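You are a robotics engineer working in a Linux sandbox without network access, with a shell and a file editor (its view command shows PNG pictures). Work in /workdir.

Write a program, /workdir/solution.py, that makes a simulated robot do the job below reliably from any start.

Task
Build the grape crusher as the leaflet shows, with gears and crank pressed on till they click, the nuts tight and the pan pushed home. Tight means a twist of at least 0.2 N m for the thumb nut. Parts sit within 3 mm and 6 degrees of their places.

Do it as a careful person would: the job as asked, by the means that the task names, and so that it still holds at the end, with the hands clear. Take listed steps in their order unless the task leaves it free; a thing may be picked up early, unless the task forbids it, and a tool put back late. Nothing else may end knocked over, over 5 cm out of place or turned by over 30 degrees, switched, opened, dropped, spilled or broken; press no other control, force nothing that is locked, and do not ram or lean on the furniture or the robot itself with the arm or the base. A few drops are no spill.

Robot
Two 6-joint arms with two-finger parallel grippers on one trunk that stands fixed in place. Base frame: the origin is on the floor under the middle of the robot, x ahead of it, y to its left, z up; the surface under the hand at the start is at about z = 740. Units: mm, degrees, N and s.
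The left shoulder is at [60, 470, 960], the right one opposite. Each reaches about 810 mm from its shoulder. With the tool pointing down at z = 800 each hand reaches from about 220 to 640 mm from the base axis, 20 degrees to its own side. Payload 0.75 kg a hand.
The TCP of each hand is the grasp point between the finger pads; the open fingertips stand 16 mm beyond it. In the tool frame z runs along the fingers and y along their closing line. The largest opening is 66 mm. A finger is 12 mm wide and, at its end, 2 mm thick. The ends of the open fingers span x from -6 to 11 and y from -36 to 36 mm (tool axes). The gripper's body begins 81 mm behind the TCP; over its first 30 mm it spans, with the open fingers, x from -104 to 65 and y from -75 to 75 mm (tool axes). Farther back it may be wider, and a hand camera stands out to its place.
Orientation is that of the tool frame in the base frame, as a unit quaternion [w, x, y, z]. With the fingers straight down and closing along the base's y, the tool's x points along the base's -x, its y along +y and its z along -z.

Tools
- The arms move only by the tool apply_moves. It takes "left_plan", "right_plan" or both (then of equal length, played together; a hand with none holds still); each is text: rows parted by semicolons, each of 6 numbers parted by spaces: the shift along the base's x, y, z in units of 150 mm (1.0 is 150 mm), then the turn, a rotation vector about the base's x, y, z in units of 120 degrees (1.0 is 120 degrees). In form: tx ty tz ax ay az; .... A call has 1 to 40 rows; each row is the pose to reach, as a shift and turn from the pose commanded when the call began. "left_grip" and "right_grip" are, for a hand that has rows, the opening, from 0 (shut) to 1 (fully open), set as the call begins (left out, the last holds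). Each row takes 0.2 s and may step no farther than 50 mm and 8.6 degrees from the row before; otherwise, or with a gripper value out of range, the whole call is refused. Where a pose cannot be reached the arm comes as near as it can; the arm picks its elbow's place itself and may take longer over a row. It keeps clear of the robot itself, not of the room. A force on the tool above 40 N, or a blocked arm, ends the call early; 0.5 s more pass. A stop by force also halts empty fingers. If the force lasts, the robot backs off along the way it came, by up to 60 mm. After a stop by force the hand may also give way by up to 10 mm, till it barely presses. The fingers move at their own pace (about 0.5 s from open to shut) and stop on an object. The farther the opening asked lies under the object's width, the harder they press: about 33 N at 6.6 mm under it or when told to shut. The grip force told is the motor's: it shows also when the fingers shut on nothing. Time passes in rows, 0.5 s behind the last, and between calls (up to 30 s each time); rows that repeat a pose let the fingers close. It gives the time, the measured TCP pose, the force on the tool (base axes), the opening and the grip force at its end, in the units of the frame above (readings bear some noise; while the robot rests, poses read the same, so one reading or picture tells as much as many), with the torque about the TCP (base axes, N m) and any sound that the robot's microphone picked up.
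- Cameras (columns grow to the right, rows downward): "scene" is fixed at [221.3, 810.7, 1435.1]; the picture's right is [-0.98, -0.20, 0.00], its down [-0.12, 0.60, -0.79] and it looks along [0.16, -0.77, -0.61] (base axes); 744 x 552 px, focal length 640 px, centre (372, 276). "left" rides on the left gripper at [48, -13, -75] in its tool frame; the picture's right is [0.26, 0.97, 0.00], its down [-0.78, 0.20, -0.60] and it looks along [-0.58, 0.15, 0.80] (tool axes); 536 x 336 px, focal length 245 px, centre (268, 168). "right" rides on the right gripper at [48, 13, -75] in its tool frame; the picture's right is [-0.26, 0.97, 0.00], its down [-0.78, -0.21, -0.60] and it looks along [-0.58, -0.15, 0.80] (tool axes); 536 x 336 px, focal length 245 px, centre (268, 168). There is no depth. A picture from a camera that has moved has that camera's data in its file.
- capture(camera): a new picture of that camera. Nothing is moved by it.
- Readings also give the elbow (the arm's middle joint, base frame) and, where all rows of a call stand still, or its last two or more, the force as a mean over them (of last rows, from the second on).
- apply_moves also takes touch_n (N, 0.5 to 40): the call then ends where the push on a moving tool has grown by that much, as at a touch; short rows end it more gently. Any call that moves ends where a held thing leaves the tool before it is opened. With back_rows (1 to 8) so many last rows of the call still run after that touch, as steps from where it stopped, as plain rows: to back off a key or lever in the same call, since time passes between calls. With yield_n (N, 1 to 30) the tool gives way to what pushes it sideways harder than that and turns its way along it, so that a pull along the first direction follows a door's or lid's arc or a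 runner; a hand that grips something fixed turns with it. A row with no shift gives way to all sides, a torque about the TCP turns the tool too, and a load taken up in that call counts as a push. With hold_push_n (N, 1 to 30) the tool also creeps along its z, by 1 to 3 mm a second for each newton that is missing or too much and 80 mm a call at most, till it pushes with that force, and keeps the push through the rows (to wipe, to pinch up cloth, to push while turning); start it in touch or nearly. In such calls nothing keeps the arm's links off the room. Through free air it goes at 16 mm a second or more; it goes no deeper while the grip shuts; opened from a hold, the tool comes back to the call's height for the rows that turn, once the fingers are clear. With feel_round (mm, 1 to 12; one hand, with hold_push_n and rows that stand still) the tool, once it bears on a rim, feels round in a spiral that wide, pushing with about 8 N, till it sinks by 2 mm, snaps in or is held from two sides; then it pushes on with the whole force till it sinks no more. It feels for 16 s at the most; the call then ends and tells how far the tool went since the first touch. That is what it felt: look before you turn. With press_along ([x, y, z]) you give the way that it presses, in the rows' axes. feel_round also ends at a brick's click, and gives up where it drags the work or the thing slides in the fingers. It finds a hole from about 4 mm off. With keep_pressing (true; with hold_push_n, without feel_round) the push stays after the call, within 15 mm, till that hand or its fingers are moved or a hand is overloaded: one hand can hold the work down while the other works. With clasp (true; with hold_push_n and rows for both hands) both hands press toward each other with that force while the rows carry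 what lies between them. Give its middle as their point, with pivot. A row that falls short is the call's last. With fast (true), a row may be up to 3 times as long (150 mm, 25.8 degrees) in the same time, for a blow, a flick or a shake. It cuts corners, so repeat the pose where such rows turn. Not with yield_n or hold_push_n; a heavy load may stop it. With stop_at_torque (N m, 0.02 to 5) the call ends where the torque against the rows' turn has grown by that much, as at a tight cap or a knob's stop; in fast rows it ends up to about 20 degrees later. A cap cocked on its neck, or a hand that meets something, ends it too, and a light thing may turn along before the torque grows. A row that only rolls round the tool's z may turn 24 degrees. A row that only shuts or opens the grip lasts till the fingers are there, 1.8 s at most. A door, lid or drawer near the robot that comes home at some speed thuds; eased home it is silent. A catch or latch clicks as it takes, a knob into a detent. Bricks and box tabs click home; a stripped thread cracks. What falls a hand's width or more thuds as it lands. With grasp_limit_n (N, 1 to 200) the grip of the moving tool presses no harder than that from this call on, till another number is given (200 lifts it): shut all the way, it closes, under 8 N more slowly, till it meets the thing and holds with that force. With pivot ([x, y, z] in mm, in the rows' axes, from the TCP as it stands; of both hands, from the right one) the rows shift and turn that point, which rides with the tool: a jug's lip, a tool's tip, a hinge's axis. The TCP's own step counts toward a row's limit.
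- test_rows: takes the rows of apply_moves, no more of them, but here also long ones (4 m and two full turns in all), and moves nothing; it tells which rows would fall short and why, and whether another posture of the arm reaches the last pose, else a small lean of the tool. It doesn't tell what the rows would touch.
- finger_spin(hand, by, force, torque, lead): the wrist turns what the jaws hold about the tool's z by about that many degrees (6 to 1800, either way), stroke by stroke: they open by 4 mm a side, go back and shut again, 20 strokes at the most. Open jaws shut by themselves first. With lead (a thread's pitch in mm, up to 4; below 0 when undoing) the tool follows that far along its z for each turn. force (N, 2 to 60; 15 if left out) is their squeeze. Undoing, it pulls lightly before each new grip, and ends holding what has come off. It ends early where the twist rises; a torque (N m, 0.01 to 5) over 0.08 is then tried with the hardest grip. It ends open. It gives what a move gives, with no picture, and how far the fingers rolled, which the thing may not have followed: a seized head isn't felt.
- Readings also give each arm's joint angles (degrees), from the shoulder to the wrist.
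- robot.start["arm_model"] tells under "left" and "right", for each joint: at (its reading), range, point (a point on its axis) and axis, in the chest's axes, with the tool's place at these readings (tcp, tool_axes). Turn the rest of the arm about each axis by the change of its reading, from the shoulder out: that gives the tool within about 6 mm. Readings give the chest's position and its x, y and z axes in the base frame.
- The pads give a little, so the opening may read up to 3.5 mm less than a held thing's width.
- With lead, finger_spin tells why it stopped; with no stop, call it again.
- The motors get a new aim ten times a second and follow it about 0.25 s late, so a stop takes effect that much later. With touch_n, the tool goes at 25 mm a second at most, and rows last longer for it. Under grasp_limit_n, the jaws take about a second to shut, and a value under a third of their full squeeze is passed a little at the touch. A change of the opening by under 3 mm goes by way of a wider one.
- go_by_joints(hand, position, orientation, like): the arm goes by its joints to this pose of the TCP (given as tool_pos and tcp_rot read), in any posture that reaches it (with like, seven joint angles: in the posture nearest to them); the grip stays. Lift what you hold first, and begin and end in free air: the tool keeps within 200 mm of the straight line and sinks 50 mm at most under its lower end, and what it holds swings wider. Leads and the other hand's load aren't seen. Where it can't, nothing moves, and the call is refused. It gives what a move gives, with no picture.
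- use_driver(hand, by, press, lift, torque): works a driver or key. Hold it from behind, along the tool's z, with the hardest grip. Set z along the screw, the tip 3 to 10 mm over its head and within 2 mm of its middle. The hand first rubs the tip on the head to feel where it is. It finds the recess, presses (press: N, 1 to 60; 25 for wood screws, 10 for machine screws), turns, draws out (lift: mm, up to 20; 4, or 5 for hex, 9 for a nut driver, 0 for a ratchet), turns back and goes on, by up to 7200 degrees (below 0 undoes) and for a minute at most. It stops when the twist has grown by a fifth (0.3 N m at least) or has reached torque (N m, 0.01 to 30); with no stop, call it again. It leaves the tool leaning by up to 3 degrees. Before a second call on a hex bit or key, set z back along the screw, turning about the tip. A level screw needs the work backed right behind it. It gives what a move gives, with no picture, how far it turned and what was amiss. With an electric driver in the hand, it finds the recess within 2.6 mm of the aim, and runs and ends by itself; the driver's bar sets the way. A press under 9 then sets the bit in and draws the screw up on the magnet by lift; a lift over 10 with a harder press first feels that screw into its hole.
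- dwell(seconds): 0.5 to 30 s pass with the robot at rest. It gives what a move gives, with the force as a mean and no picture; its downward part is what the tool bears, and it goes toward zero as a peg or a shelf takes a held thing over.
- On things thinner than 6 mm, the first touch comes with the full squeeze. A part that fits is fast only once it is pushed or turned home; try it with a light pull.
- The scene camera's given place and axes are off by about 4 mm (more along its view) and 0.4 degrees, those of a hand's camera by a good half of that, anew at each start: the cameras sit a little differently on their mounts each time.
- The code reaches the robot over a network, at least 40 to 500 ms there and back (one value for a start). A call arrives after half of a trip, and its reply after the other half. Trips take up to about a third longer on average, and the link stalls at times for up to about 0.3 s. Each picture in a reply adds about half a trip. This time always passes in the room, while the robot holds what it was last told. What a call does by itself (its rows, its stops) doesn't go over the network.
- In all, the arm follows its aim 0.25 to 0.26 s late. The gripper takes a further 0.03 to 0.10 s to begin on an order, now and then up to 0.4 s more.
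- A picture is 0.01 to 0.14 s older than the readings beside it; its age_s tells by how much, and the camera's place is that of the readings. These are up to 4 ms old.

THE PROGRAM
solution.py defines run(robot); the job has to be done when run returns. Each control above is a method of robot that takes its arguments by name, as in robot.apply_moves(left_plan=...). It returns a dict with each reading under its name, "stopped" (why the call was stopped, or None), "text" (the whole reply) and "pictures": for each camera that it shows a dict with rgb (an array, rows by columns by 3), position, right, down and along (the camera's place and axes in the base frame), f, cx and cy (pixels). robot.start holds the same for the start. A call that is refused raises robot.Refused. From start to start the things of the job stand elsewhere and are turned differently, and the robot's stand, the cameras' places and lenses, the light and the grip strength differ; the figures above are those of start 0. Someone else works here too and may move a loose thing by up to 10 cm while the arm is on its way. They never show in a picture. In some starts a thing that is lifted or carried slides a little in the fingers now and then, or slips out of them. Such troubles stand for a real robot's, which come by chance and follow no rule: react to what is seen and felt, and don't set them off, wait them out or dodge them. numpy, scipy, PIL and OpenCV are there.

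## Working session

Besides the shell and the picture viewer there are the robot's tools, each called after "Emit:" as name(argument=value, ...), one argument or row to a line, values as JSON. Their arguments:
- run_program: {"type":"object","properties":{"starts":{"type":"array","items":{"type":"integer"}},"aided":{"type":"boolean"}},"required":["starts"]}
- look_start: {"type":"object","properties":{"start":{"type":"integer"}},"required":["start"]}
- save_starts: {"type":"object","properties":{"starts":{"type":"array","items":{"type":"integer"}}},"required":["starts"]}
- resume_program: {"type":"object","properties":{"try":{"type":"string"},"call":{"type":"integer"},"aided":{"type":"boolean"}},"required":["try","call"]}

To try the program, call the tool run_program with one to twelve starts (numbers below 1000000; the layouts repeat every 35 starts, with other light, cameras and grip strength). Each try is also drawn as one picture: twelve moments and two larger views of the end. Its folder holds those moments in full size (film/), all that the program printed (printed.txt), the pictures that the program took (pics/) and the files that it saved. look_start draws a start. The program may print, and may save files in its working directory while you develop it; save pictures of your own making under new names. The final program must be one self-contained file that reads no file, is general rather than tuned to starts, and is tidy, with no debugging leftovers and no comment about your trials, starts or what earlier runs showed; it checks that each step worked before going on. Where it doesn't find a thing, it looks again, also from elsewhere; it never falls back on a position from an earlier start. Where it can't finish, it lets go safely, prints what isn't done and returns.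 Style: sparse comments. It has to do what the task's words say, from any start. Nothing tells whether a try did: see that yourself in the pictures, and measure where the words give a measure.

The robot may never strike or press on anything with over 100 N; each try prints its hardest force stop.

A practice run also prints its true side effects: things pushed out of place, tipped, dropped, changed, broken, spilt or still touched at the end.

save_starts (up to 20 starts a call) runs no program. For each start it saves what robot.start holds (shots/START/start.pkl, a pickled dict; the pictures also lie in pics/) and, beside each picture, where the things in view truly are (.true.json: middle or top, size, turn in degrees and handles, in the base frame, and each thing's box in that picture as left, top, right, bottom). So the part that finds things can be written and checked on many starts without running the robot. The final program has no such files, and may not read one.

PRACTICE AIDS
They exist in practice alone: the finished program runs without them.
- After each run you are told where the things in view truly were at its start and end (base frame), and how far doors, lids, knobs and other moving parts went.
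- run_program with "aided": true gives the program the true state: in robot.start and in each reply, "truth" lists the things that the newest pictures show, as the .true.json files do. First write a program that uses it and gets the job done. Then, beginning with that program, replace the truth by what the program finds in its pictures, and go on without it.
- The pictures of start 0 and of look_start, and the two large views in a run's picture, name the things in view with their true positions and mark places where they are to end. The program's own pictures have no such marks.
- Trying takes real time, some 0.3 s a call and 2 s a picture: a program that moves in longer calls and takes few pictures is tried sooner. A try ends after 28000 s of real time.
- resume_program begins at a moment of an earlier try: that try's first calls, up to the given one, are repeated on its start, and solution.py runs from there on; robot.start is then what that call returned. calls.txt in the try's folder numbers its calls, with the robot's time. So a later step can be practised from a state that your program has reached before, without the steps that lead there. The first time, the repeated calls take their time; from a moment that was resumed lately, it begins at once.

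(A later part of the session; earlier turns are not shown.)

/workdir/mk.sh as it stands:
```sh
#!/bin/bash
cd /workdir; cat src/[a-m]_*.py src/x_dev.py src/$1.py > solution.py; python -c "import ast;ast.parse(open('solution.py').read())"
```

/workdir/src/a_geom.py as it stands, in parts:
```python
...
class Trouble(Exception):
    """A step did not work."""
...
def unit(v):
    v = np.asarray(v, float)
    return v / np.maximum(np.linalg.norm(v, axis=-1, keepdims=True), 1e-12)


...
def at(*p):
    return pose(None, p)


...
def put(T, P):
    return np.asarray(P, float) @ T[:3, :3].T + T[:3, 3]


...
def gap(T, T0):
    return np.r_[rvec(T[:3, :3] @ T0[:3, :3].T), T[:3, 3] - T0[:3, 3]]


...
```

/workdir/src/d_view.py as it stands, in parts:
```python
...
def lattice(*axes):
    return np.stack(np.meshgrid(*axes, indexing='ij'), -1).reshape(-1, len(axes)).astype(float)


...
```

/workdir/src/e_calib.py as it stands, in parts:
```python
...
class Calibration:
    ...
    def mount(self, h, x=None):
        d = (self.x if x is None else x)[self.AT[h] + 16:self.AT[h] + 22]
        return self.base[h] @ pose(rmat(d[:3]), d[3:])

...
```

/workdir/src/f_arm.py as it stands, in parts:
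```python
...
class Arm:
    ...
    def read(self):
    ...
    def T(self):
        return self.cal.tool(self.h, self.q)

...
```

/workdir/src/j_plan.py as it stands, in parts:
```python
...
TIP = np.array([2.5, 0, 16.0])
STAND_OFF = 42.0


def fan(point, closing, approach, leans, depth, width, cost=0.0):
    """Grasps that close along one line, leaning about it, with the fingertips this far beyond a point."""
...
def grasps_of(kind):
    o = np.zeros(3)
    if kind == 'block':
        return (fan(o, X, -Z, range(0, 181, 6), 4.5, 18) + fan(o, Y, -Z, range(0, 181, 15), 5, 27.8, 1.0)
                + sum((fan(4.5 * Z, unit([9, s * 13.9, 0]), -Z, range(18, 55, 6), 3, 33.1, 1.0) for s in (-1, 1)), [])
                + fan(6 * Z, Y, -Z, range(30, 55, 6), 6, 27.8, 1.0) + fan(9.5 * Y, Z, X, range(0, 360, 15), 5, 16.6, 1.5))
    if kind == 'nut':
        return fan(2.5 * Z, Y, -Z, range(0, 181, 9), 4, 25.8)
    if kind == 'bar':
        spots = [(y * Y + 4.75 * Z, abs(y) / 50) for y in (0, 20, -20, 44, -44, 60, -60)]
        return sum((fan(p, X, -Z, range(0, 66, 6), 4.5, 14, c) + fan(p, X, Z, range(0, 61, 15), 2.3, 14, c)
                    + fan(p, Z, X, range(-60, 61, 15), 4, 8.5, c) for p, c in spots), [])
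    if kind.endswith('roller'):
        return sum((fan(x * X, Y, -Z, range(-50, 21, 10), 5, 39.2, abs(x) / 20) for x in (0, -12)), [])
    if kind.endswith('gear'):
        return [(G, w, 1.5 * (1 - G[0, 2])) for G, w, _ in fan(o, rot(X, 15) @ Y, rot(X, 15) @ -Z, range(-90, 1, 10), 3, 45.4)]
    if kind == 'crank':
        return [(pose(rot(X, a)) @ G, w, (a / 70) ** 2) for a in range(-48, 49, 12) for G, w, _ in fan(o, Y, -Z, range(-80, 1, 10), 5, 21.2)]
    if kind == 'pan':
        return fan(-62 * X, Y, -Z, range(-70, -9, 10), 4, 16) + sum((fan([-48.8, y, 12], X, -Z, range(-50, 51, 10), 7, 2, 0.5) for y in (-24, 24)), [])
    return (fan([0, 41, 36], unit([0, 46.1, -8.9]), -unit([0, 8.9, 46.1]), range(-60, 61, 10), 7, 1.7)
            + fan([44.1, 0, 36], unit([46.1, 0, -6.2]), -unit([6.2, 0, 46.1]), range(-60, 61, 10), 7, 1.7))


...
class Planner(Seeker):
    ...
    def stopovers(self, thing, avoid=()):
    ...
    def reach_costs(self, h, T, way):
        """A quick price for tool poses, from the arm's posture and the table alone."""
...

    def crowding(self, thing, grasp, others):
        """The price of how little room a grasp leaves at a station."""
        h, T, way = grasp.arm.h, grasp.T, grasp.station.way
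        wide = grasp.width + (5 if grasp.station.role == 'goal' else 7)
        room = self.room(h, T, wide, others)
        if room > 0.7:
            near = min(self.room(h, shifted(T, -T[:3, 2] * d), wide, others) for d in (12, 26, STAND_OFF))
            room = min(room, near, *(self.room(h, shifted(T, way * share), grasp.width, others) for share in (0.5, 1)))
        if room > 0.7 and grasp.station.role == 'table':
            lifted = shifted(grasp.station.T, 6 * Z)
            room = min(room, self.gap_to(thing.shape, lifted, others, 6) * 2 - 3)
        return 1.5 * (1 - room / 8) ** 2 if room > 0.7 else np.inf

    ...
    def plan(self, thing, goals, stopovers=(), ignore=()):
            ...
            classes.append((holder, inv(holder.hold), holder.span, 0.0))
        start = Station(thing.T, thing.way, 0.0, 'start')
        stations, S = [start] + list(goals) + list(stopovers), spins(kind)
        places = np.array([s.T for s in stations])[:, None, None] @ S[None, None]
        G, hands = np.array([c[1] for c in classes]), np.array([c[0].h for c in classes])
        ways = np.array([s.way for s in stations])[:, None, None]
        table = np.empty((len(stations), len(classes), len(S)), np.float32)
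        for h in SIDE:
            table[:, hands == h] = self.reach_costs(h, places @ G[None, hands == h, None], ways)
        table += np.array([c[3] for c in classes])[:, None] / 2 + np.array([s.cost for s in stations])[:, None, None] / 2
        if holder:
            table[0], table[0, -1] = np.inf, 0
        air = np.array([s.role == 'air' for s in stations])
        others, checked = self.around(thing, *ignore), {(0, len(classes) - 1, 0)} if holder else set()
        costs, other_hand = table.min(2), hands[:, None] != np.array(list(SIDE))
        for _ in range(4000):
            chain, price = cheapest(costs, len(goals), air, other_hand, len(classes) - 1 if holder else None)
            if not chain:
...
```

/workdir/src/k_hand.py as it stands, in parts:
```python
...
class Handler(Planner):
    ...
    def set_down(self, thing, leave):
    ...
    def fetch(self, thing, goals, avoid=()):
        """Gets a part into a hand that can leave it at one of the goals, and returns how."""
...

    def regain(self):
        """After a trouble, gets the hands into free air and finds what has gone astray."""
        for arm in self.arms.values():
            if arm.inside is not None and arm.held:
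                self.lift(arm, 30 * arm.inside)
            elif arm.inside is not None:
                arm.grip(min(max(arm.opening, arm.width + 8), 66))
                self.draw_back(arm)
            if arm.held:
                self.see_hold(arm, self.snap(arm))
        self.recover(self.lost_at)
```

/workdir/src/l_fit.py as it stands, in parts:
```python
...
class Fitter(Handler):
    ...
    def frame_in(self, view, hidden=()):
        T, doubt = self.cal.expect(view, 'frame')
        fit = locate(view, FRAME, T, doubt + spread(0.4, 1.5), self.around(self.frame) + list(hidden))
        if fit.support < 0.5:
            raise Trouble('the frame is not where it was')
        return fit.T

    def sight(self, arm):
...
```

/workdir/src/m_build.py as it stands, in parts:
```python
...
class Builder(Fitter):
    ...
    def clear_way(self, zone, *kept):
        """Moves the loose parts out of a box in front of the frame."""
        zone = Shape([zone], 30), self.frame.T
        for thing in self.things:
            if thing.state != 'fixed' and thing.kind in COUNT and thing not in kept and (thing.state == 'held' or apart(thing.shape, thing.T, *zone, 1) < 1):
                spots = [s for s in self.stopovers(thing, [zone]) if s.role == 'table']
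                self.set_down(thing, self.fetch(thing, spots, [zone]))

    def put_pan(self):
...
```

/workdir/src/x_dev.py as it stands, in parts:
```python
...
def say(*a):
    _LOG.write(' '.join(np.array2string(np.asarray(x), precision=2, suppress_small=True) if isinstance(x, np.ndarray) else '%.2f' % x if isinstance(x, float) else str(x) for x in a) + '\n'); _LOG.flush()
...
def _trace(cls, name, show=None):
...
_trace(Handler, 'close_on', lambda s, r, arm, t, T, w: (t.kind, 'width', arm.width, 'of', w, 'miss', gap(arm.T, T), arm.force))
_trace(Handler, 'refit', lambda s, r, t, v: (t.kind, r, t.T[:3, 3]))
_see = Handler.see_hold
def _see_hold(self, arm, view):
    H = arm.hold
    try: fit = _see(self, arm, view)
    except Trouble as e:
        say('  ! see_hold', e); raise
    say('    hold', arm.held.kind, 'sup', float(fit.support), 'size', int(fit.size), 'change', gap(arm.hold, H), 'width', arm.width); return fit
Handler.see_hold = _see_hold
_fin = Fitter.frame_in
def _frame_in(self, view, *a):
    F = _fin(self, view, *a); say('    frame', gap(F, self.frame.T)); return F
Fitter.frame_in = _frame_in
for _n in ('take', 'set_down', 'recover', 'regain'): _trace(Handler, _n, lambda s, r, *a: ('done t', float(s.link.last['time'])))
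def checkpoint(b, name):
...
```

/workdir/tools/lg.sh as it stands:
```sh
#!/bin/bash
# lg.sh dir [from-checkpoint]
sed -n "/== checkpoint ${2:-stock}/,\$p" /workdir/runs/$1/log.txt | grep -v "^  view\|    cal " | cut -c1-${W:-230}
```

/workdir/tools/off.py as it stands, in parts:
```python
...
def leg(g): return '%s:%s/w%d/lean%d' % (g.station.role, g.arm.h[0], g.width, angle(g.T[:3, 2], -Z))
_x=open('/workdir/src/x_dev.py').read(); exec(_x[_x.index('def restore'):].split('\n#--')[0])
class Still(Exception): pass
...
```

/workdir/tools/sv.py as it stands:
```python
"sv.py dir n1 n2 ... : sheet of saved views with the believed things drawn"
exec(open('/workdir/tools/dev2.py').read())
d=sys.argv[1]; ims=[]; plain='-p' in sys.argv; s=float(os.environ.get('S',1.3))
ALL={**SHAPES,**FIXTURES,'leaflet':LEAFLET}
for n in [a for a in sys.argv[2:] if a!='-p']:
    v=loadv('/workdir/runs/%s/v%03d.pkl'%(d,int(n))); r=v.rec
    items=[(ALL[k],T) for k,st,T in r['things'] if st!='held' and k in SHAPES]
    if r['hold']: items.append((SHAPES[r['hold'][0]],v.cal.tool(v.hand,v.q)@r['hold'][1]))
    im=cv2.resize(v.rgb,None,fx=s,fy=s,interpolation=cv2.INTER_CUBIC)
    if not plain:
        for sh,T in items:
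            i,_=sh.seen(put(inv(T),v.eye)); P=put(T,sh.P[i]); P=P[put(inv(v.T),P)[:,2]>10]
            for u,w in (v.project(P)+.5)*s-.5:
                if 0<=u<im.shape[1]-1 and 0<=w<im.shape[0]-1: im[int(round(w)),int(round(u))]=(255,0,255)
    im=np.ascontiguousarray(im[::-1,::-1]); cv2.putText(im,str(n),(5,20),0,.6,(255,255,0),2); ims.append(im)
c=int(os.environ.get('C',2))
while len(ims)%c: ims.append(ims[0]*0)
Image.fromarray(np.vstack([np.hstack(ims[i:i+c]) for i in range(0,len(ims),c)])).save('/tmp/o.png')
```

Emit:
run_program(
  starts=[3,9,10,14,16,17],
  aided=true,
)

```text
start 3: the program ran to its end; ended at 209 s after 89 calls; force stops 0; side effects: crusher pan is still touched; picture: runs/020_start3/film.png
truly, at the start (base frame, mm): mash pan middle [439.0, 346.0, 773.0], turned -170.0 degrees; bearing block middle [454.0, 457.0, 748.0], turned 70.0 degrees; bearing block middle [561.0, 184.0, 759.0], turned 154.0 degrees; bearing block middle [437.0, 135.0, 748.0], turned -99.0 degrees; bearing block middle [600.0, 135.0, 748.0], turned 73.0 degrees; short shaft roller middle [449.0, -205.0, 776.0], turned -90.0 degrees; long shaft roller middle [439.0, -275.0, 776.0], turned -90.0 degrees; clamp bar middle [693.0, -351.0, 749.0], turned -75.0 degrees; clamp bar middle [628.0, -219.0, 760.0], turned -92.0 degrees; hopper middle [661.0, 331.0, 774.0], turned 42.0 degrees; gear middle [498.0, -341.0, 795.0], turned -90.0 degrees; gear middle [498.0, -405.0, 795.0], turned -90.0 degrees; crank middle [416.0, 203.0, 798.0], turned -90.0 degrees; thumb nut middle [589.0, -353.0, 759.0], turned 19.0 degrees; thumb nut middle [301.0, -421.0, 748.0], turned 129.0 degrees; thumb nut middle [394.0, -74.0, 748.0], turned 25.0 degrees
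truly, at the end (base frame, mm): mash pan middle [397.0, -1.0, 791.0], turned -90.0 degrees; bearing block middle [454.0, 457.0, 748.0], turned 70.0 degrees; bearing block middle [561.0, 184.0, 759.0], turned 154.0 degrees; bearing block middle [437.0, 135.0, 748.0], turned -99.0 degrees; bearing block middle [600.0, 135.0, 748.0], turned 73.0 degrees; short shaft roller middle [449.0, -205.0, 776.0], turned -90.0 degrees; long shaft roller middle [439.0, -275.0, 776.0], turned -90.0 degrees; clamp bar middle [693.0, -351.0, 749.0], turned -75.0 degrees; clamp bar middle [628.0, -219.0, 760.0], turned -92.0 degrees; hopper middle [661.0, 331.0, 774.0], turned 42.0 degrees; gear middle [498.0, -341.0, 795.0], turned -90.0 degrees; gear middle [498.0, -405.0, 795.0], turned -90.0 degrees; crank middle [416.0, 203.0, 798.0], turned -90.0 degrees; thumb nut middle [589.0, -353.0, 759.0], turned 19.0 degrees; thumb nut middle [301.0, -421.0, 748.0], turned 129.0 degrees; thumb nut middle [587.0, -459.0, 748.0], turned -60.0 degrees

start 9: the program ran to its end; ended at 207 s after 90 calls; force stops 0; side effects: crusher pan is still touched; picture: runs/020_start9/film.png
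truly, at the start (base frame, mm): mash pan middle [363.0, 454.0, 773.0], turned -3.0 degrees; bearing block middle [291.0, 40.0, 748.0], turned -92.0 degrees; bearing block middle [398.0, -54.0, 748.0], turned -119.0 degrees; bearing block middle [373.0, 136.0, 748.0], turned 26.0 degrees; bearing block middle [533.0, 130.0, 748.0], turned -22.0 degrees; short shaft roller middle [454.0, -194.0, 776.0], turned -90.0 degrees; long shaft roller middle [444.0, -264.0, 776.0], turned -90.0 degrees; clamp bar middle [649.0, -172.0, 749.0], turned -90.0 degrees; clamp bar middle [559.0, -468.0, 749.0], turned -20.0 degrees; hopper middle [587.0, 362.0, 776.0], turned -103.0 degrees; gear middle [502.0, -330.0, 795.0], turned -90.0 degrees; gear middle [502.0, -394.0, 795.0], turned -90.0 degrees; crank middle [413.0, 254.0, 798.0], turned -97.0 degrees; thumb nut middle [697.0, -256.0, 748.0], turned 110.0 degrees; thumb nut middle [316.0, -375.0, 748.0], turned 0.0 degrees; thumb nut middle [301.0, -188.0, 748.0], turned -58.0 degrees
truly, at the end (base frame, mm): mash pan middle [395.0, 0.0, 790.0], turned -90.0 degrees; bearing block middle [291.0, 40.0, 748.0], turned -92.0 degrees; bearing block middle [469.0, 179.0, 748.0], turned -75.0 degrees; bearing block middle [373.0, 136.0, 748.0], turned 26.0 degrees; bearing block middle [533.0, 130.0, 748.0], turned -22.0 degrees; short shaft roller middle [454.0, -194.0, 776.0], turned -90.0 degrees; long shaft roller middle [444.0, -264.0, 776.0], turned -90.0 degrees; clamp bar middle [649.0, -172.0, 749.0], turned -90.0 degrees; clamp bar middle [559.0, -468.0, 749.0], turned -20.0 degrees; hopper middle [587.0, 362.0, 776.0], turned -103.0 degrees; gear middle [502.0, -330.0, 795.0], turned -90.0 degrees; gear middle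 [502.0, -394.0, 795.0], turned -90.0 degrees; crank middle [413.0, 254.0, 798.0], turned -97.0 degrees; thumb nut middle [697.0, -256.0, 748.0], turned 110.0 degrees; thumb nut middle [316.0, -375.0, 748.0], turned 0.0 degrees; thumb nut middle [301.0, -188.0, 748.0], turned -58.0 degrees

start 10: the program ran to its end; ended at 211 s after 105 calls; force stops 0; side effects: crusher bush0 on the floor; crusher pan is still touched; picture: runs/020_start10/film.png
truly, at the start (base frame, mm): mash pan middle [326.0, 93.0, 771.0], turned 5.0 degrees; bearing block middle [366.0, -45.0, 748.0], turned 2.0 degrees; bearing block middle [437.0, 393.0, 748.0], turned 10.0 degrees; bearing block middle [666.0, 107.0, 748.0], turned -54.0 degrees; bearing block middle [322.0, -54.0, 748.0], turned 100.0 degrees; short shaft roller middle [455.0, -244.0, 776.0], turned -90.0 degrees; long shaft roller middle [444.0, -314.0, 776.0], turned -90.0 degrees; clamp bar middle [641.0, -432.0, 757.0], turned 135.0 degrees; clamp bar middle [316.0, -485.0, 749.0], turned -92.0 degrees; hopper middle [607.0, 279.0, 776.0], turned -148.0 degrees; gear middle [502.0, -380.0, 795.0], turned -90.0 degrees; gear middle [502.0, -444.0, 795.0], turned -90.0 degrees; crank middle [413.0, 124.0, 798.0], turned -86.0 degrees; thumb nut middle [452.0, -431.0, 759.0], turned -87.0 degrees; thumb nut middle [532.0, -508.0, 748.0], turned 77.0 degrees; thumb nut middle [579.0, -185.0, 748.0], turned -11.0 degrees
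truly, at the end (base frame, mm): mash pan middle [396.0, -50.0, 790.0], turned -90.0 degrees; bearing block middle [477.0, -114.0, 8.0], turned -5.0 degrees; bearing block middle [437.0, 393.0, 748.0], turned 10.0 degrees; bearing block middle [666.0, 107.0, 748.0], turned -54.0 degrees; bearing block middle [390.0, -170.0, 748.0], turned 136.0 degrees; short shaft roller middle [455.0, -244.0, 776.0], turned -90.0 degrees; long shaft roller middle [444.0, -314.0, 776.0], turned -90.0 degrees; clamp bar middle [641.0, -432.0, 757.0], turned 135.0 degrees; clamp bar middle [316.0, -485.0, 749.0], turned -92.0 degrees; hopper middle [607.0, 279.0, 776.0], turned -148.0 degrees; gear middle [502.0, -380.0, 795.0], turned -90.0 degrees; gear middle [502.0, -444.0, 795.0], turned -90.0 degrees; crank middle [413.0, 124.0, 798.0], turned -86.0 degrees; thumb nut middle [452.0, -431.0, 759.0], turned -87.0 degrees; thumb nut middle [324.0, -143.0, 748.0], turned -80.0 degrees; crusher frame middle [515.0, -50.0, 811.0], turned -90.0 degrees

start 14: the program ran to its end; ended at 144 s after 69 calls; force stops 0; side effects: crusher pan is still touched; picture: runs/020_start14/film.png
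truly, at the start (base frame, mm): mash pan middle [410.0, 359.0, 773.0], turned -89.0 degrees; bearing block middle [444.0, 443.0, 748.0], turned -16.0 degrees; bearing block middle [348.0, 112.0, 748.0], turned -169.0 degrees; bearing block middle [596.0, 209.0, 759.0], turned -98.0 degrees; bearing block middle [406.0, 111.0, 748.0], turned -1.0 degrees; short shaft roller middle [467.0, -220.0, 776.0], turned -91.0 degrees; long shaft roller middle [456.0, -289.0, 776.0], turned -91.0 degrees; clamp bar middle [589.0, -320.0, 760.0], turned -91.0 degrees; clamp bar middle [693.0, -300.0, 750.0], turned 155.0 degrees; hopper middle [653.0, 336.0, 774.0], turned 148.0 degrees; gear middle [513.0, -356.0, 795.0], turned -91.0 degrees; gear middle [512.0, -420.0, 795.0], turned -91.0 degrees; crank middle [410.0, 192.0, 798.0], turned -89.0 degrees; thumb nut middle [321.0, -257.0, 748.0], turned 90.0 degrees; thumb nut middle [304.0, -316.0, 748.0], turned 81.0 degrees; thumb nut middle [336.0, -465.0, 748.0], turned 31.0 degrees
truly, at the end (base frame, mm): mash pan middle [395.0, -1.0, 789.0], turned -90.0 degrees; bearing block middle [444.0, 443.0, 748.0], turned -16.0 degrees; bearing block middle [348.0, 112.0, 748.0], turned -169.0 degrees; bearing block middle [596.0, 209.0, 759.0], turned -98.0 degrees; short shaft roller middle [467.0, -220.0, 776.0], turned -91.0 degrees; long shaft roller middle [456.0, -289.0, 776.0], turned -91.0 degrees; clamp bar middle [589.0, -320.0, 760.0], turned -91.0 degrees; clamp bar middle [693.0, -300.0, 750.0], turned 155.0 degrees; hopper middle [653.0, 336.0, 774.0], turned 148.0 degrees; gear middle [513.0, -356.0, 795.0], turned -91.0 degrees; gear middle [512.0, -420.0, 795.0], turned -91.0 degrees; crank middle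 [410.0, 192.0, 798.0], turned -89.0 degrees; thumb nut middle [321.0, -257.0, 748.0], turned 90.0 degrees; thumb nut middle [304.0, -316.0, 748.0], turned 81.0 degrees; thumb nut middle [336.0, -465.0, 748.0], turned 31.0 degrees; thumb nut middle [572.0, -463.0, 751.0], turned -18.0 degrees

start 16: the program ran to its end; ended at 248 s after 115 calls; force stops 0; side effects: crusher pan is still touched; picture: runs/020_start16/film.png
truly, at the start (base frame, mm): mash pan middle [359.0, 451.0, 770.0], turned 17.0 degrees; bearing block middle [646.0, 111.0, 748.0], turned 13.0 degrees; bearing block middle [510.0, 492.0, 748.0], turned -164.0 degrees; bearing block middle [292.0, 307.0, 748.0], turned -84.0 degrees; bearing block middle [321.0, 64.0, 748.0], turned 50.0 degrees; short shaft roller middle [455.0, -144.0, 776.0], turned -90.0 degrees; long shaft roller middle [445.0, -214.0, 776.0], turned -90.0 degrees; clamp bar middle [585.0, -326.0, 760.0], turned 89.0 degrees; clamp bar middle [620.0, -242.0, 760.0], turned -90.0 degrees; hopper middle [500.0, 326.0, 776.0], turned 6.0 degrees; gear middle [503.0, -280.0, 795.0], turned -90.0 degrees; gear middle [503.0, -344.0, 795.0], turned -90.0 degrees; crank middle [439.0, 218.0, 798.0], turned -82.0 degrees; thumb nut middle [710.0, -200.0, 748.0], turned -104.0 degrees; thumb nut middle [313.0, -335.0, 748.0], turned -55.0 degrees; thumb nut middle [328.0, 15.0, 748.0], turned 55.0 degrees
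truly, at the end (base frame, mm): mash pan middle [396.0, 48.0, 790.0], turned -90.0 degrees; bearing block middle [646.0, 111.0, 748.0], turned 13.0 degrees; bearing block middle [510.0, 492.0, 748.0], turned -164.0 degrees; bearing block middle [292.0, 307.0, 748.0], turned -84.0 degrees; bearing block middle [670.0, 425.0, 748.0], turned 89.0 degrees; short shaft roller middle [455.0, -144.0, 776.0], turned -90.0 degrees; long shaft roller middle [445.0, -214.0, 776.0], turned -90.0 degrees; clamp bar middle [585.0, -326.0, 760.0], turned 89.0 degrees; clamp bar middle [620.0, -242.0, 760.0], turned -90.0 degrees; hopper middle [500.0, 326.0, 776.0], turned 6.0 degrees; gear middle [503.0, -280.0, 795.0], turned -90.0 degrees; gear middle [503.0, -344.0, 795.0], turned -90.0 degrees; crank middle [439.0, 218.0, 798.0], turned -82.0 degrees; thumb nut middle [710.0, -200.0, 748.0], turned -104.0 degrees; thumb nut middle [313.0, -335.0, 748.0], turned -55.0 degrees; thumb nut middle [612.0, 488.0, 748.0], turned 44.0 degrees

start 17: the program ran to its end; ended at 378 s after 148 calls; force stops 0; side effects: crusher pan is still touched; picture: runs/020_start17/film.png
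truly, at the start (base frame, mm): mash pan middle [436.0, 328.0, 773.0], turned 125.0 degrees; bearing block middle [360.0, 23.0, 748.0], turned 170.0 degrees; bearing block middle [516.0, 148.0, 748.0], turned 0.0 degrees; bearing block middle [343.0, 174.0, 759.0], turned 57.0 degrees; bearing block middle [430.0, 468.0, 748.0], turned 42.0 degrees; short shaft roller middle [454.0, -194.0, 776.0], turned -90.0 degrees; long shaft roller middle [444.0, -264.0, 776.0], turned -90.0 degrees; clamp bar middle [578.0, -292.0, 760.0], turned -90.0 degrees; clamp bar middle [620.0, -292.0, 760.0], turned -90.0 degrees; hopper middle [619.0, 295.0, 776.0], turned 179.0 degrees; gear middle [503.0, -330.0, 795.0], turned -90.0 degrees; gear middle [503.0, -394.0, 795.0], turned -90.0 degrees; crank middle [416.0, 203.0, 798.0], turned -90.0 degrees; thumb nut middle [310.0, -170.0, 748.0], turned -15.0 degrees; thumb nut middle [690.0, -319.0, 748.0], turned 53.0 degrees; thumb nut middle [299.0, -228.0, 748.0], turned 47.0 degrees
truly, at the end (base frame, mm): mash pan middle [395.0, 0.0, 791.0], turned -90.0 degrees; bearing block middle [567.0, 459.0, 748.0], turned 16.0 degrees; bearing block middle [516.0, 148.0, 748.0], turned 0.0 degrees; bearing block middle [343.0, 174.0, 759.0], turned 57.0 degrees; bearing block middle [430.0, 468.0, 748.0], turned 42.0 degrees; short shaft roller middle [454.0, -194.0, 776.0], turned -90.0 degrees; long shaft roller middle [444.0, -264.0, 776.0], turned -90.0 degrees; clamp bar middle [578.0, -292.0, 760.0], turned -90.0 degrees; clamp bar middle [620.0, -292.0, 760.0], turned -90.0 degrees; hopper middle [619.0, 295.0, 776.0], turned 179.0 degrees; gear middle [503.0, -330.0, 795.0], turned -90.0 degrees; gear middle [503.0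, -394.0, 795.0], turned -90.0 degrees; crank middle [416.0, 203.0, 798.0], turned -90.0 degrees; thumb nut middle [310.0, -170.0, 748.0], turned -15.0 degrees; thumb nut middle [690.0, -319.0, 748.0], turned 53.0 degrees; thumb nut middle [557.0, -450.0, 748.0], turned -136.0 degrees
```

```bash
cd /workdir && tools/lg.sh 020_start14 | tail -22; tools/lg.sh 020_start10 | head -40; grep "TROUBLE\|CRASH" runs/020_*/log.txt | cut -c1-150
```

```text
  plan pan held [417.   364.16 772.6 ] 0.04 [('start:l/w16/lean10', 'goal:l/w16/lean10')] 
    hold pan sup 0.81 size 1106 change [-0.36 -0.09 -0.04 -0.03 -0.03  0.24] width 17.20
TROUBLE pan the frame is not where it was
    hold pan sup 0.82 size 1107 change [ 0.03  0.06  0.    0.03 -0.03 -0.04] width 17.20
  recover done t 138.80 
  regain done t 138.80 
  plan pan held [417.   364.16 772.6 ] 0.05 [('start:l/w16/lean10', 'goal:l/w16/lean10')] 
    hold pan sup 0.82 size 1104 change [ 0.   -0.03  0.01 -0.01 -0.    0.04] width 17.20
TROUBLE pan the frame is not where it was
    hold pan sup 0.81 size 1105 change [-0.04 -0.04  0.01 -0.02  0.01  0.03] width 17.20
  recover done t 140.60 
  regain done t 140.60 
  plan pan held [417.   364.16 772.6 ] 0.05 [('start:l/w16/lean10', 'goal:l/w16/lean10')] 
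    hold pan sup 0.81 size 1105 change [-0.01  0.   -0.01  0.01 -0.02  0.02] width 17.20
TROUBLE pan the frame is not where it was
    hold pan sup 0.82 size 1105 change [-0.02 -0.02 -0.02 -0.   -0.01  0.02] width 17.20
  recover done t 142.10 
  regain done t 142.10 
  plan pan held [417.   364.16 772.6 ] 0.05 [('start:l/w16/lean10', 'goal:l/w16/lean10')] 
    hold pan sup 0.81 size 1104 change [ 0.04  0.01  0.04 -0.01  0.03  0.01] width 17.20
TROUBLE pan the frame is not where it was
GAVE UP pan
== checkpoint stock call 46 t 103.10
  inspect ('block',) [363.18 -46.36 748.16] -> block [364.18 -46.63 746.5 ] [-0. -0.  1.] 0.58 0.77 
  plan block loose [364.18 -46.63 746.5 ] 1.22 [('start:r/w33/lean18', 'table:r/w33/lean17')] (5.7s cpu-wall)
  refit block True [363.67 -46.69 747.7 ] 
  close_on block width 31.80 of 33.10 miss [-0.14 -0.12 -0.24  1.05 -0.51 -0.5 ] [0.4 2.4 5.5] 
    hold block sup 0.79 size 411 change [ 0.12 -0.18  0.24  0.2  -0.14 -0.05] width 31.80
  take done t 133.30 
  plan block held [363.67 -46.69 747.7 ] 0.04 [('start:r/w33/lean18', 'table:r/w33/lean18')] 
    hold block sup 0.66 size 377 change [-1.32 -9.36  8.23 -0.99  0.02  1.57] width 30.70
  set_down done t 139.80 
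  inspect ('block',) [319.36 -55.87 747.87] -> block [319.7  -54.43 747.95] [-0.01  0.02  1.  ] 0.52 0.72 
  plan block loose [319.7  -54.43 747.95] 0.95 [('start:r/w18/lean0', 'table:r/w18/lean0')] (3.6s cpu-wall)
  TEXT 65 heard: thud
  refit block True [320.19 -53.18 748.35] 
  close_on block width 17.20 of 18 miss [ 0.28 -0.51  0.46 -0.42 -1.6  -1.46] [-0.8 -1.3  1.3] 
    hold block sup 0.71 size 338 change [-0.19 -0.51 -0.14 -0.79 -0.17  0.41] width 17.20
  take done t 167.50 
  plan block held [320.19 -53.18 748.35] 0.69 [('start:r/w18/lean0', 'table:r/w18/lean0')] 
    hold block sup 0.71 size 343 change [ 0.41  0.77 -0.03 -0.15 -0.02  0.27] width 17.20
  refit block True [ 386.01 -171.96  748.62] 
  set_down done t 177.60 
  inspect ('pan',) [323.34 105.11 766.89] -> pan [323.39 105.76 768.46] [ 0.   -0.21  0.98] 0.70 0.80 
  plan pan loose [323.39 105.76 768.46] 0.12 [('start:r/w16/lean23', 'goal:r/w16/lean19')] 
  refit pan True [323.23 105.64 768.58] 
  close_on pan width 17.70 of 16 miss [-0.69  0.66  0.65 -0.09 -0.63 -1.2 ] [-1.  -2.4 -0.4] 
    hold pan sup 0.79 size 1122 change [ 0.94  1.94 -0.17 -0.39 -0.51 -0.91] width 17.30
  take done t 195.70 
  plan pan held [323.23 105.64 768.58] 0.04 [('start:r/w16/lean19', 'goal:r/w16/lean17')] 
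    hold pan sup 0.84 size 1209 change [-0.49 -2.99 -0.53 -0.83 -0.32  2.25] width 17.30
TROUBLE pan the frame is not where it was
    hold pan sup 0.83 size 1203 change [-0.01 -0.17 -0.03 -0.09  0.    0.05] width 17.30
  recover done t 206.20 
  regain done t 206.20 
  plan pan held [323.23 105.64 768.58] 0.06 [('start:r/w16/lean22', 'goal:r/w16/lean20')] 
    hold pan sup 0.84 size 1203 change [-0.06  0.09 -0.    0.09  0.02 -0.05] width 17.30
TROUBLE pan the frame is not where it was
    hold pan sup 0.84 size 1203 change [ 0.   -0.03 -0.01 -0.02 -0.01  0.02] width 17.30
  recover done t 208.00 
  regain done t 208.00 
  plan pan held [323.23 105.64 768.58] 0.06 [('start:r/w16/lean22', 'goal:r/w16/lean20')] 
runs/020_start10/log.txt:TROUBLE pan the frame is not where it was
runs/020_start10/log.txt:TROUBLE pan the frame is not where it was
runs/020_start10/log.txt:TROUBLE pan the frame is not where it was
runs/020_start10/log.txt:TROUBLE pan the frame is not where it was
runs/020_start14/log.txt:TROUBLE pan the frame is not where it was
runs/020_start14/log.txt:TROUBLE pan the frame is not where it was
runs/020_start14/log.txt:TROUBLE pan the frame is not where it was
runs/020_start14/log.txt:TROUBLE pan the frame is not where it was
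runs/020_start16/log.txt:TROUBLE pan a block has moved
runs/020_start16/log.txt:TROUBLE pan a block was not where it had been seen
runs/020_start16/log.txt:TROUBLE pan the frame is not where it was
runs/020_start16/log.txt:TROUBLE pan the frame is not where it was
runs/020_start17/log.txt:TROUBLE pan a pan has moved
runs/020_start17/log.txt:TROUBLE pan a pan was not where it had been seen
runs/020_start17/log.txt:TROUBLE pan the frame is not where it was
runs/020_start17/log.txt:TROUBLE pan the frame is not where it was
runs/020_start3/log.txt:TROUBLE pan the frame is not where it was
runs/020_start3/log.txt:TROUBLE pan the frame is not where it was
runs/020_start3/log.txt:TROUBLE pan the frame is not where it was
runs/020_start3/log.txt:TROUBLE pan the frame is not where it was
runs/020_start9/log.txt:TROUBLE pan a block was not where it had been seen
runs/020_start9/log.txt:TROUBLE pan the frame is not where it was
runs/020_start9/log.txt:TROUBLE pan the frame is not where it was
runs/020_start9/log.txt:TROUBLE pan the frame is not where it was
```

```bash
cd /workdir && for s in 14 10 16 3; do grep "view" runs/020_start$s/log.txt | tail -1; done; n=$(ls runs/020_start14/v*.pkl | wc -l); S=1 python tools/sv.py 020_start14 $((n-1)) $((n-9)); cp /tmp/o.png /tmp/o1.png; n=$(ls runs/020_start10/v*.pkl | wc -l);  S=1 python tools/sv.py 020_start10 $((n-1)) 23; python -c "
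from PIL import Image; import numpy as np
Image.fromarray(np.vstack([np.array(Image.open(f)) for f in ('/tmp/o1.png','/tmp/o.png')])).save('/tmp/o.png')"
```

```text
  view 31 left t 143.50 call 69
  view 43 right t 210.30 call 105
  view 44 left t 247.60 call 115
  view 36 left t 208.90 call 89
```

View /tmp/o.png

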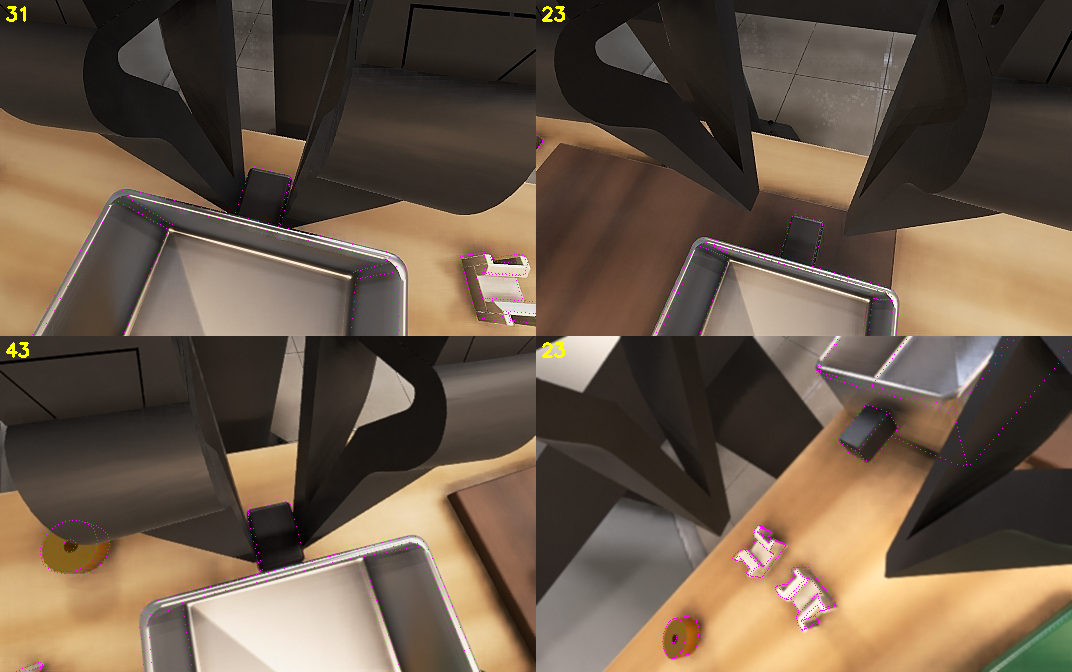

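```bash
cd /workdir && python - <<'E'
p='/workdir/src/j_plan.py'; s=open(p).read()
s=s.replace("""                + sum((fan(4.5 * Z, unit([9, s * 13.9, 0]), -Z, range(18, 55, 6), 3, 33.1, 1.0) for s in (-1, 1)), [])
""","")
s=s.replace("""    def crowding(self""","""    def blindness(self, h, T):
        \"\"\"A price for tool poses whose camera sees little of the frame.\"\"\"
        C = T @ self.cal.mount(h)
        Q = (put(self.frame.T, LANDMARKS) - C[..., None, :3, 3]) @ C[..., :3, :3]
        seen = (np.abs(Q[..., 0]) < Q[..., 2]) & (Q[..., 1] > -0.62 * Q[..., 2]) & (Q[..., 1] < 0.25 * Q[..., 2])
        return 3 * np.maximum(1 - seen.sum(-1) / 4, 0) ** 2

    def crowding(self""")
s=s.replace("""            table[:, hands == h] = self.reach_costs(h, places @ G[None, hands == h, None], ways)
""","""            T = places @ G[None, hands == h, None]
            table[:, hands == h] = self.reach_costs(h, T, ways)
            for m, station in enumerate(stations):
                if station.role == 'goal':
                    table[m, hands == h] += self.blindness(h, at(*station.way) @ T[m])
""")
s=s.replace("STAND_OFF = 42.0\n","STAND_OFF = 42.0\nLANDMARKS = lattice([-56, 50], [-90, -45, 0, 45, 90], [10, 60, 115])\n")
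open(p,'w').write(s)

p='/workdir/src/l_fit.py'; s=open(p).read()
s=s.replace("""        if fit.support < 0.5:
            raise Trouble('the frame is not where it was')
        return fit.T
""","""        return fit.T if fit.support > 0.5 else T
""")
open(p,'w').write(s)

p='/workdir/src/k_hand.py'; s=open(p).read()
s=s.replace("""    def regain(self):""","""    def put_aside(self, thing, avoid=()):
        for _ in range(3):
            self.set_down(thing, self.fetch(thing, [s for s in self.stopovers(thing, avoid) if s.role == 'table'], avoid))
            if thing.state != 'held':
                return
        raise Trouble('a %s cannot be set down' % thing.kind)

    def regain(self):""")
open(p,'w').write(s)
p='/workdir/src/m_build.py'; s=open(p).read()
s=s.replace("""                spots = [s for s in self.stopovers(thing, [zone]) if s.role == 'table']
                self.set_down(thing, self.fetch(thing, spots, [zone]))
""","""                self.put_aside(thing, [zone])
""")
open(p,'w').write(s)
p='/workdir/src/x_dev.py'; s=open(p).read()
s=s.replace("F = _fin(self, view, *a); say('    frame', gap(F, self.frame.T)); return F","F = _fin(self, view, *a); say('    frame', gap(F, self.frame.T)) if np.abs(gap(F, self.frame.T)).max() > 1.5 or np.abs(gap(F, self.frame.T)).max() < 1e-6 else 0; return F")
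s=s.replace("'size', int(fit.size), 'change', gap(arm.hold, H), 'width', arm.width); return fit","'size', int(fit.size), 'change', gap(arm.hold, H), 'width', arm.width) if fit.support < 0.65 or np.abs(gap(arm.hold, H)).max() > 1.3 else 0; return fit")
s=s.replace("for _n in ('take', 'set_down', 'recover', 'regain')","for _n in ('set_down', 'regain')")
s=s.replace("_trace(Handler, 'refit', lambda s, r, t, v: (t.kind, r, t.T[:3, 3]))","")
open(p,'w').write(s)
E
./mk.sh t8; python tools/p2.py
```

```text
6.038295269012451 [('start:r/w27/lean29', 'goal:r/w27/lean29')] 0.03994011878967285
588 6.038295269012451 [('start:r/w27/lean29', 'goal:r/w27/lean29')] 3.2147459983825684
inf [] 0.003348827362060547
588 8.397622108459473 [('start:l/w18/lean17', 'table:l/w18/lean17'), ('table:r/w18/lean36', 'goal:r/w18/lean36')] 0.9759695529937744
inf [] 0.003099203109741211
588 7.146466255187988 [('start:l/w18/lean0', 'table:l/w18/lean0'), ('table:r/w18/lean36', 'goal:r/w18/lean36')] 1.0990753173828125
```

Emit:
run_program(
  starts=[3,9,10,14,16,17],
  aided=true,
)

```text
start 3: the program ran to its end; ended at 311 s after 138 calls; force stops 0; side effects: none; picture: runs/021_start3/film.png
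truly, at the start (base frame, mm): mash pan middle [439.0, 346.0, 773.0], turned -170.0 degrees; bearing block middle [454.0, 457.0, 748.0], turned 70.0 degrees; bearing block middle [561.0, 184.0, 759.0], turned 154.0 degrees; bearing block middle [437.0, 135.0, 748.0], turned -99.0 degrees; bearing block middle [600.0, 135.0, 748.0], turned 73.0 degrees; short shaft roller middle [449.0, -205.0, 776.0], turned -90.0 degrees; long shaft roller middle [439.0, -275.0, 776.0], turned -90.0 degrees; clamp bar middle [693.0, -351.0, 749.0], turned -75.0 degrees; clamp bar middle [628.0, -219.0, 760.0], turned -92.0 degrees; hopper middle [661.0, 331.0, 774.0], turned 42.0 degrees; gear middle [498.0, -341.0, 795.0], turned -90.0 degrees; gear middle [498.0, -405.0, 795.0], turned -90.0 degrees; crank middle [416.0, 203.0, 798.0], turned -90.0 degrees; thumb nut middle [589.0, -353.0, 759.0], turned 19.0 degrees; thumb nut middle [301.0, -421.0, 748.0], turned 129.0 degrees; thumb nut middle [394.0, -74.0, 748.0], turned 25.0 degrees
truly, at the end (base frame, mm): mash pan middle [508.0, -1.0, 772.0], turned -90.0 degrees; bearing block middle [561.0, 184.0, 759.0], turned 154.0 degrees; bearing block middle [383.0, 114.0, 748.0], turned -105.0 degrees; bearing block middle [600.0, 135.0, 748.0], turned 73.0 degrees; short shaft roller middle [449.0, -205.0, 776.0], turned -90.0 degrees; long shaft roller middle [439.0, -275.0, 776.0], turned -90.0 degrees; clamp bar middle [693.0, -351.0, 749.0], turned -75.0 degrees; clamp bar middle [628.0, -219.0, 760.0], turned -92.0 degrees; hopper middle [661.0, 331.0, 774.0], turned 42.0 degrees; gear middle [498.0, -341.0, 795.0], turned -90.0 degrees; gear middle [498.0, -405.0, 795.0], turned -90.0 degrees; crank middle [416.0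, 203.0, 798.0], turned -90.0 degrees; thumb nut middle [589.0, -353.0, 759.0], turned 19.0 degrees; thumb nut middle [301.0, -421.0, 748.0], turned 129.0 degrees; thumb nut middle [586.0, -459.0, 748.0], turned -180.0 degrees; thumb nut middle [339.0, -338.0, 759.0], turned -35.0 degrees

start 9: the program ran to its end; ended at 702 s after 329 calls; force stops 0; side effects: none; picture: runs/021_start9/film.png
truly, at the start (base frame, mm): mash pan middle [363.0, 454.0, 773.0], turned -3.0 degrees; bearing block middle [291.0, 40.0, 748.0], turned -92.0 degrees; bearing block middle [398.0, -54.0, 748.0], turned -119.0 degrees; bearing block middle [373.0, 136.0, 748.0], turned 26.0 degrees; bearing block middle [533.0, 130.0, 748.0], turned -22.0 degrees; short shaft roller middle [454.0, -194.0, 776.0], turned -90.0 degrees; long shaft roller middle [444.0, -264.0, 776.0], turned -90.0 degrees; clamp bar middle [649.0, -172.0, 749.0], turned -90.0 degrees; clamp bar middle [559.0, -468.0, 749.0], turned -20.0 degrees; hopper middle [587.0, 362.0, 776.0], turned -103.0 degrees; gear middle [502.0, -330.0, 795.0], turned -90.0 degrees; gear middle [502.0, -394.0, 795.0], turned -90.0 degrees; crank middle [413.0, 254.0, 798.0], turned -97.0 degrees; thumb nut middle [697.0, -256.0, 748.0], turned 110.0 degrees; thumb nut middle [316.0, -375.0, 748.0], turned 0.0 degrees; thumb nut middle [301.0, -188.0, 748.0], turned -58.0 degrees
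truly, at the end (base frame, mm): mash pan middle [509.0, 0.0, 772.0], turned -90.0 degrees; bearing block middle [479.0, -20.0, 836.0], turned -90.0 degrees; bearing block middle [578.0, 22.0, 836.0], turned -90.0 degrees; bearing block middle [478.0, 22.0, 836.0], turned 90.0 degrees; short shaft roller middle [523.0, 22.0, 841.0], turned -90.0 degrees; long shaft roller middle [514.0, -20.0, 841.0], turned -90.0 degrees; clamp bar middle [649.0, -172.0, 749.0], turned -90.0 degrees; clamp bar middle [559.0, -468.0, 749.0], turned -20.0 degrees; hopper middle [587.0, 362.0, 776.0], turned -103.0 degrees; gear middle [503.0, -330.0, 795.0], turned -90.0 degrees; gear middle [502.0, -394.0, 795.0], turned -90.0 degrees; crank middle [413.0, 254.0, 798.0], turned -97.0 degrees; thumb nut middle [697.0, -256.0, 748.0], turned 110.0 degrees; thumb nut middle [316.0, -375.0, 748.0], turned 0.0 degrees; thumb nut middle [301.0, -188.0, 748.0], turned -58.0 degrees; thumb nut middle [480.0, -331.0, 759.0], turned -65.0 degrees

start 10: the program ran to its end; ended at 276 s after 132 calls; force stops 0; side effects: none; picture: runs/021_start10/film.png
truly, at the start (base frame, mm): mash pan middle [326.0, 93.0, 771.0], turned 5.0 degrees; bearing block middle [366.0, -45.0, 748.0], turned 2.0 degrees; bearing block middle [437.0, 393.0, 748.0], turned 10.0 degrees; bearing block middle [666.0, 107.0, 748.0], turned -54.0 degrees; bearing block middle [322.0, -54.0, 748.0], turned 100.0 degrees; short shaft roller middle [455.0, -244.0, 776.0], turned -90.0 degrees; long shaft roller middle [444.0, -314.0, 776.0], turned -90.0 degrees; clamp bar middle [641.0, -432.0, 757.0], turned 135.0 degrees; clamp bar middle [316.0, -485.0, 749.0], turned -92.0 degrees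; hopper middle [607.0, 279.0, 776.0], turned -148.0 degrees; gear middle [502.0, -380.0, 795.0], turned -90.0 degrees; gear middle [502.0, -444.0, 795.0], turned -90.0 degrees; crank middle [413.0, 124.0, 798.0], turned -86.0 degrees; thumb nut middle [452.0, -431.0, 759.0], turned -87.0 degrees; thumb nut middle [532.0, -508.0, 748.0], turned 77.0 degrees; thumb nut middle [579.0, -185.0, 748.0], turned -11.0 degrees
truly, at the end (base frame, mm): mash pan middle [519.0, -44.0, 772.0], turned -93.0 degrees; bearing block middle [472.0, -588.0, 748.0], turned 166.0 degrees; bearing block middle [437.0, 393.0, 748.0], turned 10.0 degrees; bearing block middle [666.0, 107.0, 748.0], turned -54.0 degrees; bearing block middle [390.0, -171.0, 748.0], turned -44.0 degrees; short shaft roller middle [455.0, -244.0, 776.0], turned -90.0 degrees; long shaft roller middle [444.0, -314.0, 776.0], turned -90.0 degrees; clamp bar middle [641.0, -432.0, 757.0], turned 135.0 degrees; clamp bar middle [316.0, -485.0, 749.0], turned -92.0 degrees; hopper middle [607.0, 279.0, 776.0], turned -148.0 degrees; gear middle [502.0, -380.0, 795.0], turned -90.0 degrees; gear middle [502.0, -444.0, 795.0], turned -90.0 degrees; crank middle [413.0, 124.0, 798.0], turned -86.0 degrees; thumb nut middle [452.0, -431.0, 759.0], turned -87.0 degrees; thumb nut middle [579.0, -185.0, 748.0], turned -11.0 degrees; hopper board middle [480.0, 218.0, 787.0], turned -86.0 degrees

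start 14: the program ran to its end; ended at 944 s after 430 calls; force stops 0; side effects: crusher yellow gear is still touched; picture: runs/021_start14/film.png
truly, at the start (base frame, mm): mash pan middle [410.0, 359.0, 773.0], turned -89.0 degrees; bearing block middle [444.0, 443.0, 748.0], turned -16.0 degrees; bearing block middle [348.0, 112.0, 748.0], turned -169.0 degrees; bearing block middle [596.0, 209.0, 759.0], turned -98.0 degrees; bearing block middle [406.0, 111.0, 748.0], turned -1.0 degrees; short shaft roller middle [467.0, -220.0, 776.0], turned -91.0 degrees; long shaft roller middle [456.0, -289.0, 776.0], turned -91.0 degrees; clamp bar middle [589.0, -320.0, 760.0], turned -91.0 degrees; clamp bar middle [693.0, -300.0, 750.0], turned 155.0 degrees; hopper middle [653.0, 336.0, 774.0], turned 148.0 degrees; gear middle [513.0, -356.0, 795.0], turned -91.0 degrees; gear middle [512.0, -420.0, 795.0], turned -91.0 degrees; crank middle [410.0, 192.0, 798.0], turned -89.0 degrees; thumb nut middle [321.0, -257.0, 748.0], turned 90.0 degrees; thumb nut middle [304.0, -316.0, 748.0], turned 81.0 degrees; thumb nut middle [336.0, -465.0, 748.0], turned 31.0 degrees
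truly, at the end (base frame, mm): mash pan middle [510.0, -1.0, 772.0], turned -91.0 degrees; bearing block middle [662.0, -1.0, 748.0], turned 139.0 degrees; bearing block middle [479.0, -21.0, 837.0], turned 89.0 degrees; bearing block middle [479.0, 21.0, 846.0], turned -90.0 degrees; short shaft roller middle [525.0, 17.0, 852.0], turned -87.0 degrees; long shaft roller middle [516.0, -21.0, 838.0], turned -89.0 degrees; clamp bar middle [580.0, -2.0, 857.0], turned -91.0 degrees; clamp bar middle [485.0, -1.0, 872.0], turned -96.0 degrees; hopper middle [653.0, 336.0, 774.0], turned 148.0 degrees; gear middle [459.0, 22.0, 849.0], turned -85.0 degrees; gear middle [508.0, -420.0, 795.0], turned -91.0 degrees; crank middle [410.0, 192.0, 798.0], turned -89.0 degrees; thumb nut middle [321.0, -257.0, 748.0], turned 90.0 degrees; thumb nut middle [304.0, -316.0, 748.0], turned 81.0 degrees; thumb nut middle [336.0, -465.0, 748.0], turned 31.0 degrees; thumb nut middle [572.0, -463.0, 751.0], turned -18.0 degrees

start 16: the program ran to its end; ended at 362 s after 174 calls; force stops 2, the hardest at 42 N; side effects: none; picture: runs/021_start16/film.png
truly, at the start (base frame, mm): mash pan middle [359.0, 451.0, 770.0], turned 17.0 degrees; bearing block middle [646.0, 111.0, 748.0], turned 13.0 degrees; bearing block middle [510.0, 492.0, 748.0], turned -164.0 degrees; bearing block middle [292.0, 307.0, 748.0], turned -84.0 degrees; bearing block middle [321.0, 64.0, 748.0], turned 50.0 degrees; short shaft roller middle [455.0, -144.0, 776.0], turned -90.0 degrees; long shaft roller middle [445.0, -214.0, 776.0], turned -90.0 degrees; clamp bar middle [585.0, -326.0, 760.0], turned 89.0 degrees; clamp bar middle [620.0, -242.0, 760.0], turned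 -90.0 degrees; hopper middle [500.0, 326.0, 776.0], turned 6.0 degrees; gear middle [503.0, -280.0, 795.0], turned -90.0 degrees; gear middle [503.0, -344.0, 795.0], turned -90.0 degrees; crank middle [439.0, 218.0, 798.0], turned -82.0 degrees; thumb nut middle [710.0, -200.0, 748.0], turned -104.0 degrees; thumb nut middle [313.0, -335.0, 748.0], turned -55.0 degrees; thumb nut middle [328.0, 15.0, 748.0], turned 55.0 degrees
truly, at the end (base frame, mm): mash pan middle [510.0, 50.0, 772.0], turned -90.0 degrees; bearing block middle [646.0, 111.0, 748.0], turned 13.0 degrees; bearing block middle [578.0, 71.0, 836.0], turned -90.0 degrees; bearing block middle [292.0, 307.0, 748.0], turned -84.0 degrees; bearing block middle [584.0, -486.0, 748.0], turned 60.0 degrees; short shaft roller middle [455.0, -144.0, 776.0], turned -90.0 degrees; long shaft roller middle [445.0, -214.0, 776.0], turned -90.0 degrees; clamp bar middle [585.0, -326.0, 760.0], turned 89.0 degrees; clamp bar middle [620.0, -242.0, 760.0], turned -90.0 degrees; hopper middle [500.0, 326.0, 776.0], turned 6.0 degrees; gear middle [503.0, -280.0, 795.0], turned -90.0 degrees; gear middle [503.0, -344.0, 795.0], turned -90.0 degrees; crank middle [439.0, 218.0, 798.0], turned -82.0 degrees; thumb nut middle [710.0, -200.0, 748.0], turned -104.0 degrees; thumb nut middle [313.0, -335.0, 748.0], turned -55.0 degrees; thumb nut middle [614.0, 487.0, 748.0], turned 19.0 degrees

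start 17: the program ran to its end; ended at 506 s after 194 calls; force stops 0; side effects: none; picture: runs/021_start17/film.png
truly, at the start (base frame, mm): mash pan middle [436.0, 328.0, 773.0], turned 125.0 degrees; bearing block middle [360.0, 23.0, 748.0], turned 170.0 degrees; bearing block middle [516.0, 148.0, 748.0], turned 0.0 degrees; bearing block middle [343.0, 174.0, 759.0], turned 57.0 degrees; bearing block middle [430.0, 468.0, 748.0], turned 42.0 degrees; short shaft roller middle [454.0, -194.0, 776.0], turned -90.0 degrees; long shaft roller middle [444.0, -264.0, 776.0], turned -90.0 degrees; clamp bar middle [578.0, -292.0, 760.0], turned -90.0 degrees; clamp bar middle [620.0, -292.0, 760.0], turned -90.0 degrees; hopper middle [619.0, 295.0, 776.0], turned 179.0 degrees; gear middle [503.0, -330.0, 795.0], turned -90.0 degrees; gear middle [503.0, -394.0, 795.0], turned -90.0 degrees; crank middle [416.0, 203.0, 798.0], turned -90.0 degrees; thumb nut middle [310.0, -170.0, 748.0], turned -15.0 degrees; thumb nut middle [690.0, -319.0, 748.0], turned 53.0 degrees; thumb nut middle [299.0, -228.0, 748.0], turned 47.0 degrees
truly, at the end (base frame, mm): mash pan middle [486.0, -18.0, 772.0], turned -126.0 degrees; bearing block middle [564.0, 460.0, 748.0], turned 90.0 degrees; bearing block middle [516.0, 147.0, 748.0], turned -1.0 degrees; bearing block middle [343.0, 174.0, 759.0], turned 57.0 degrees; bearing block middle [430.0, 468.0, 748.0], turned 42.0 degrees; short shaft roller middle [454.0, -194.0, 776.0], turned -90.0 degrees; long shaft roller middle [444.0, -264.0, 776.0], turned -90.0 degrees; clamp bar middle [578.0, -292.0, 760.0], turned -90.0 degrees; clamp bar middle [620.0, -292.0, 760.0], turned -90.0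 degrees; hopper middle [619.0, 295.0, 776.0], turned 179.0 degrees; gear middle [503.0, -330.0, 795.0], turned -90.0 degrees; gear middle [503.0, -394.0, 795.0], turned -90.0 degrees; crank middle [416.0, 203.0, 798.0], turned -90.0 degrees; thumb nut middle [310.0, -170.0, 748.0], turned -15.0 degrees; thumb nut middle [690.0, -319.0, 748.0], turned 53.0 degrees; thumb nut middle [299.0, -228.0, 748.0], turned 47.0 degrees
```

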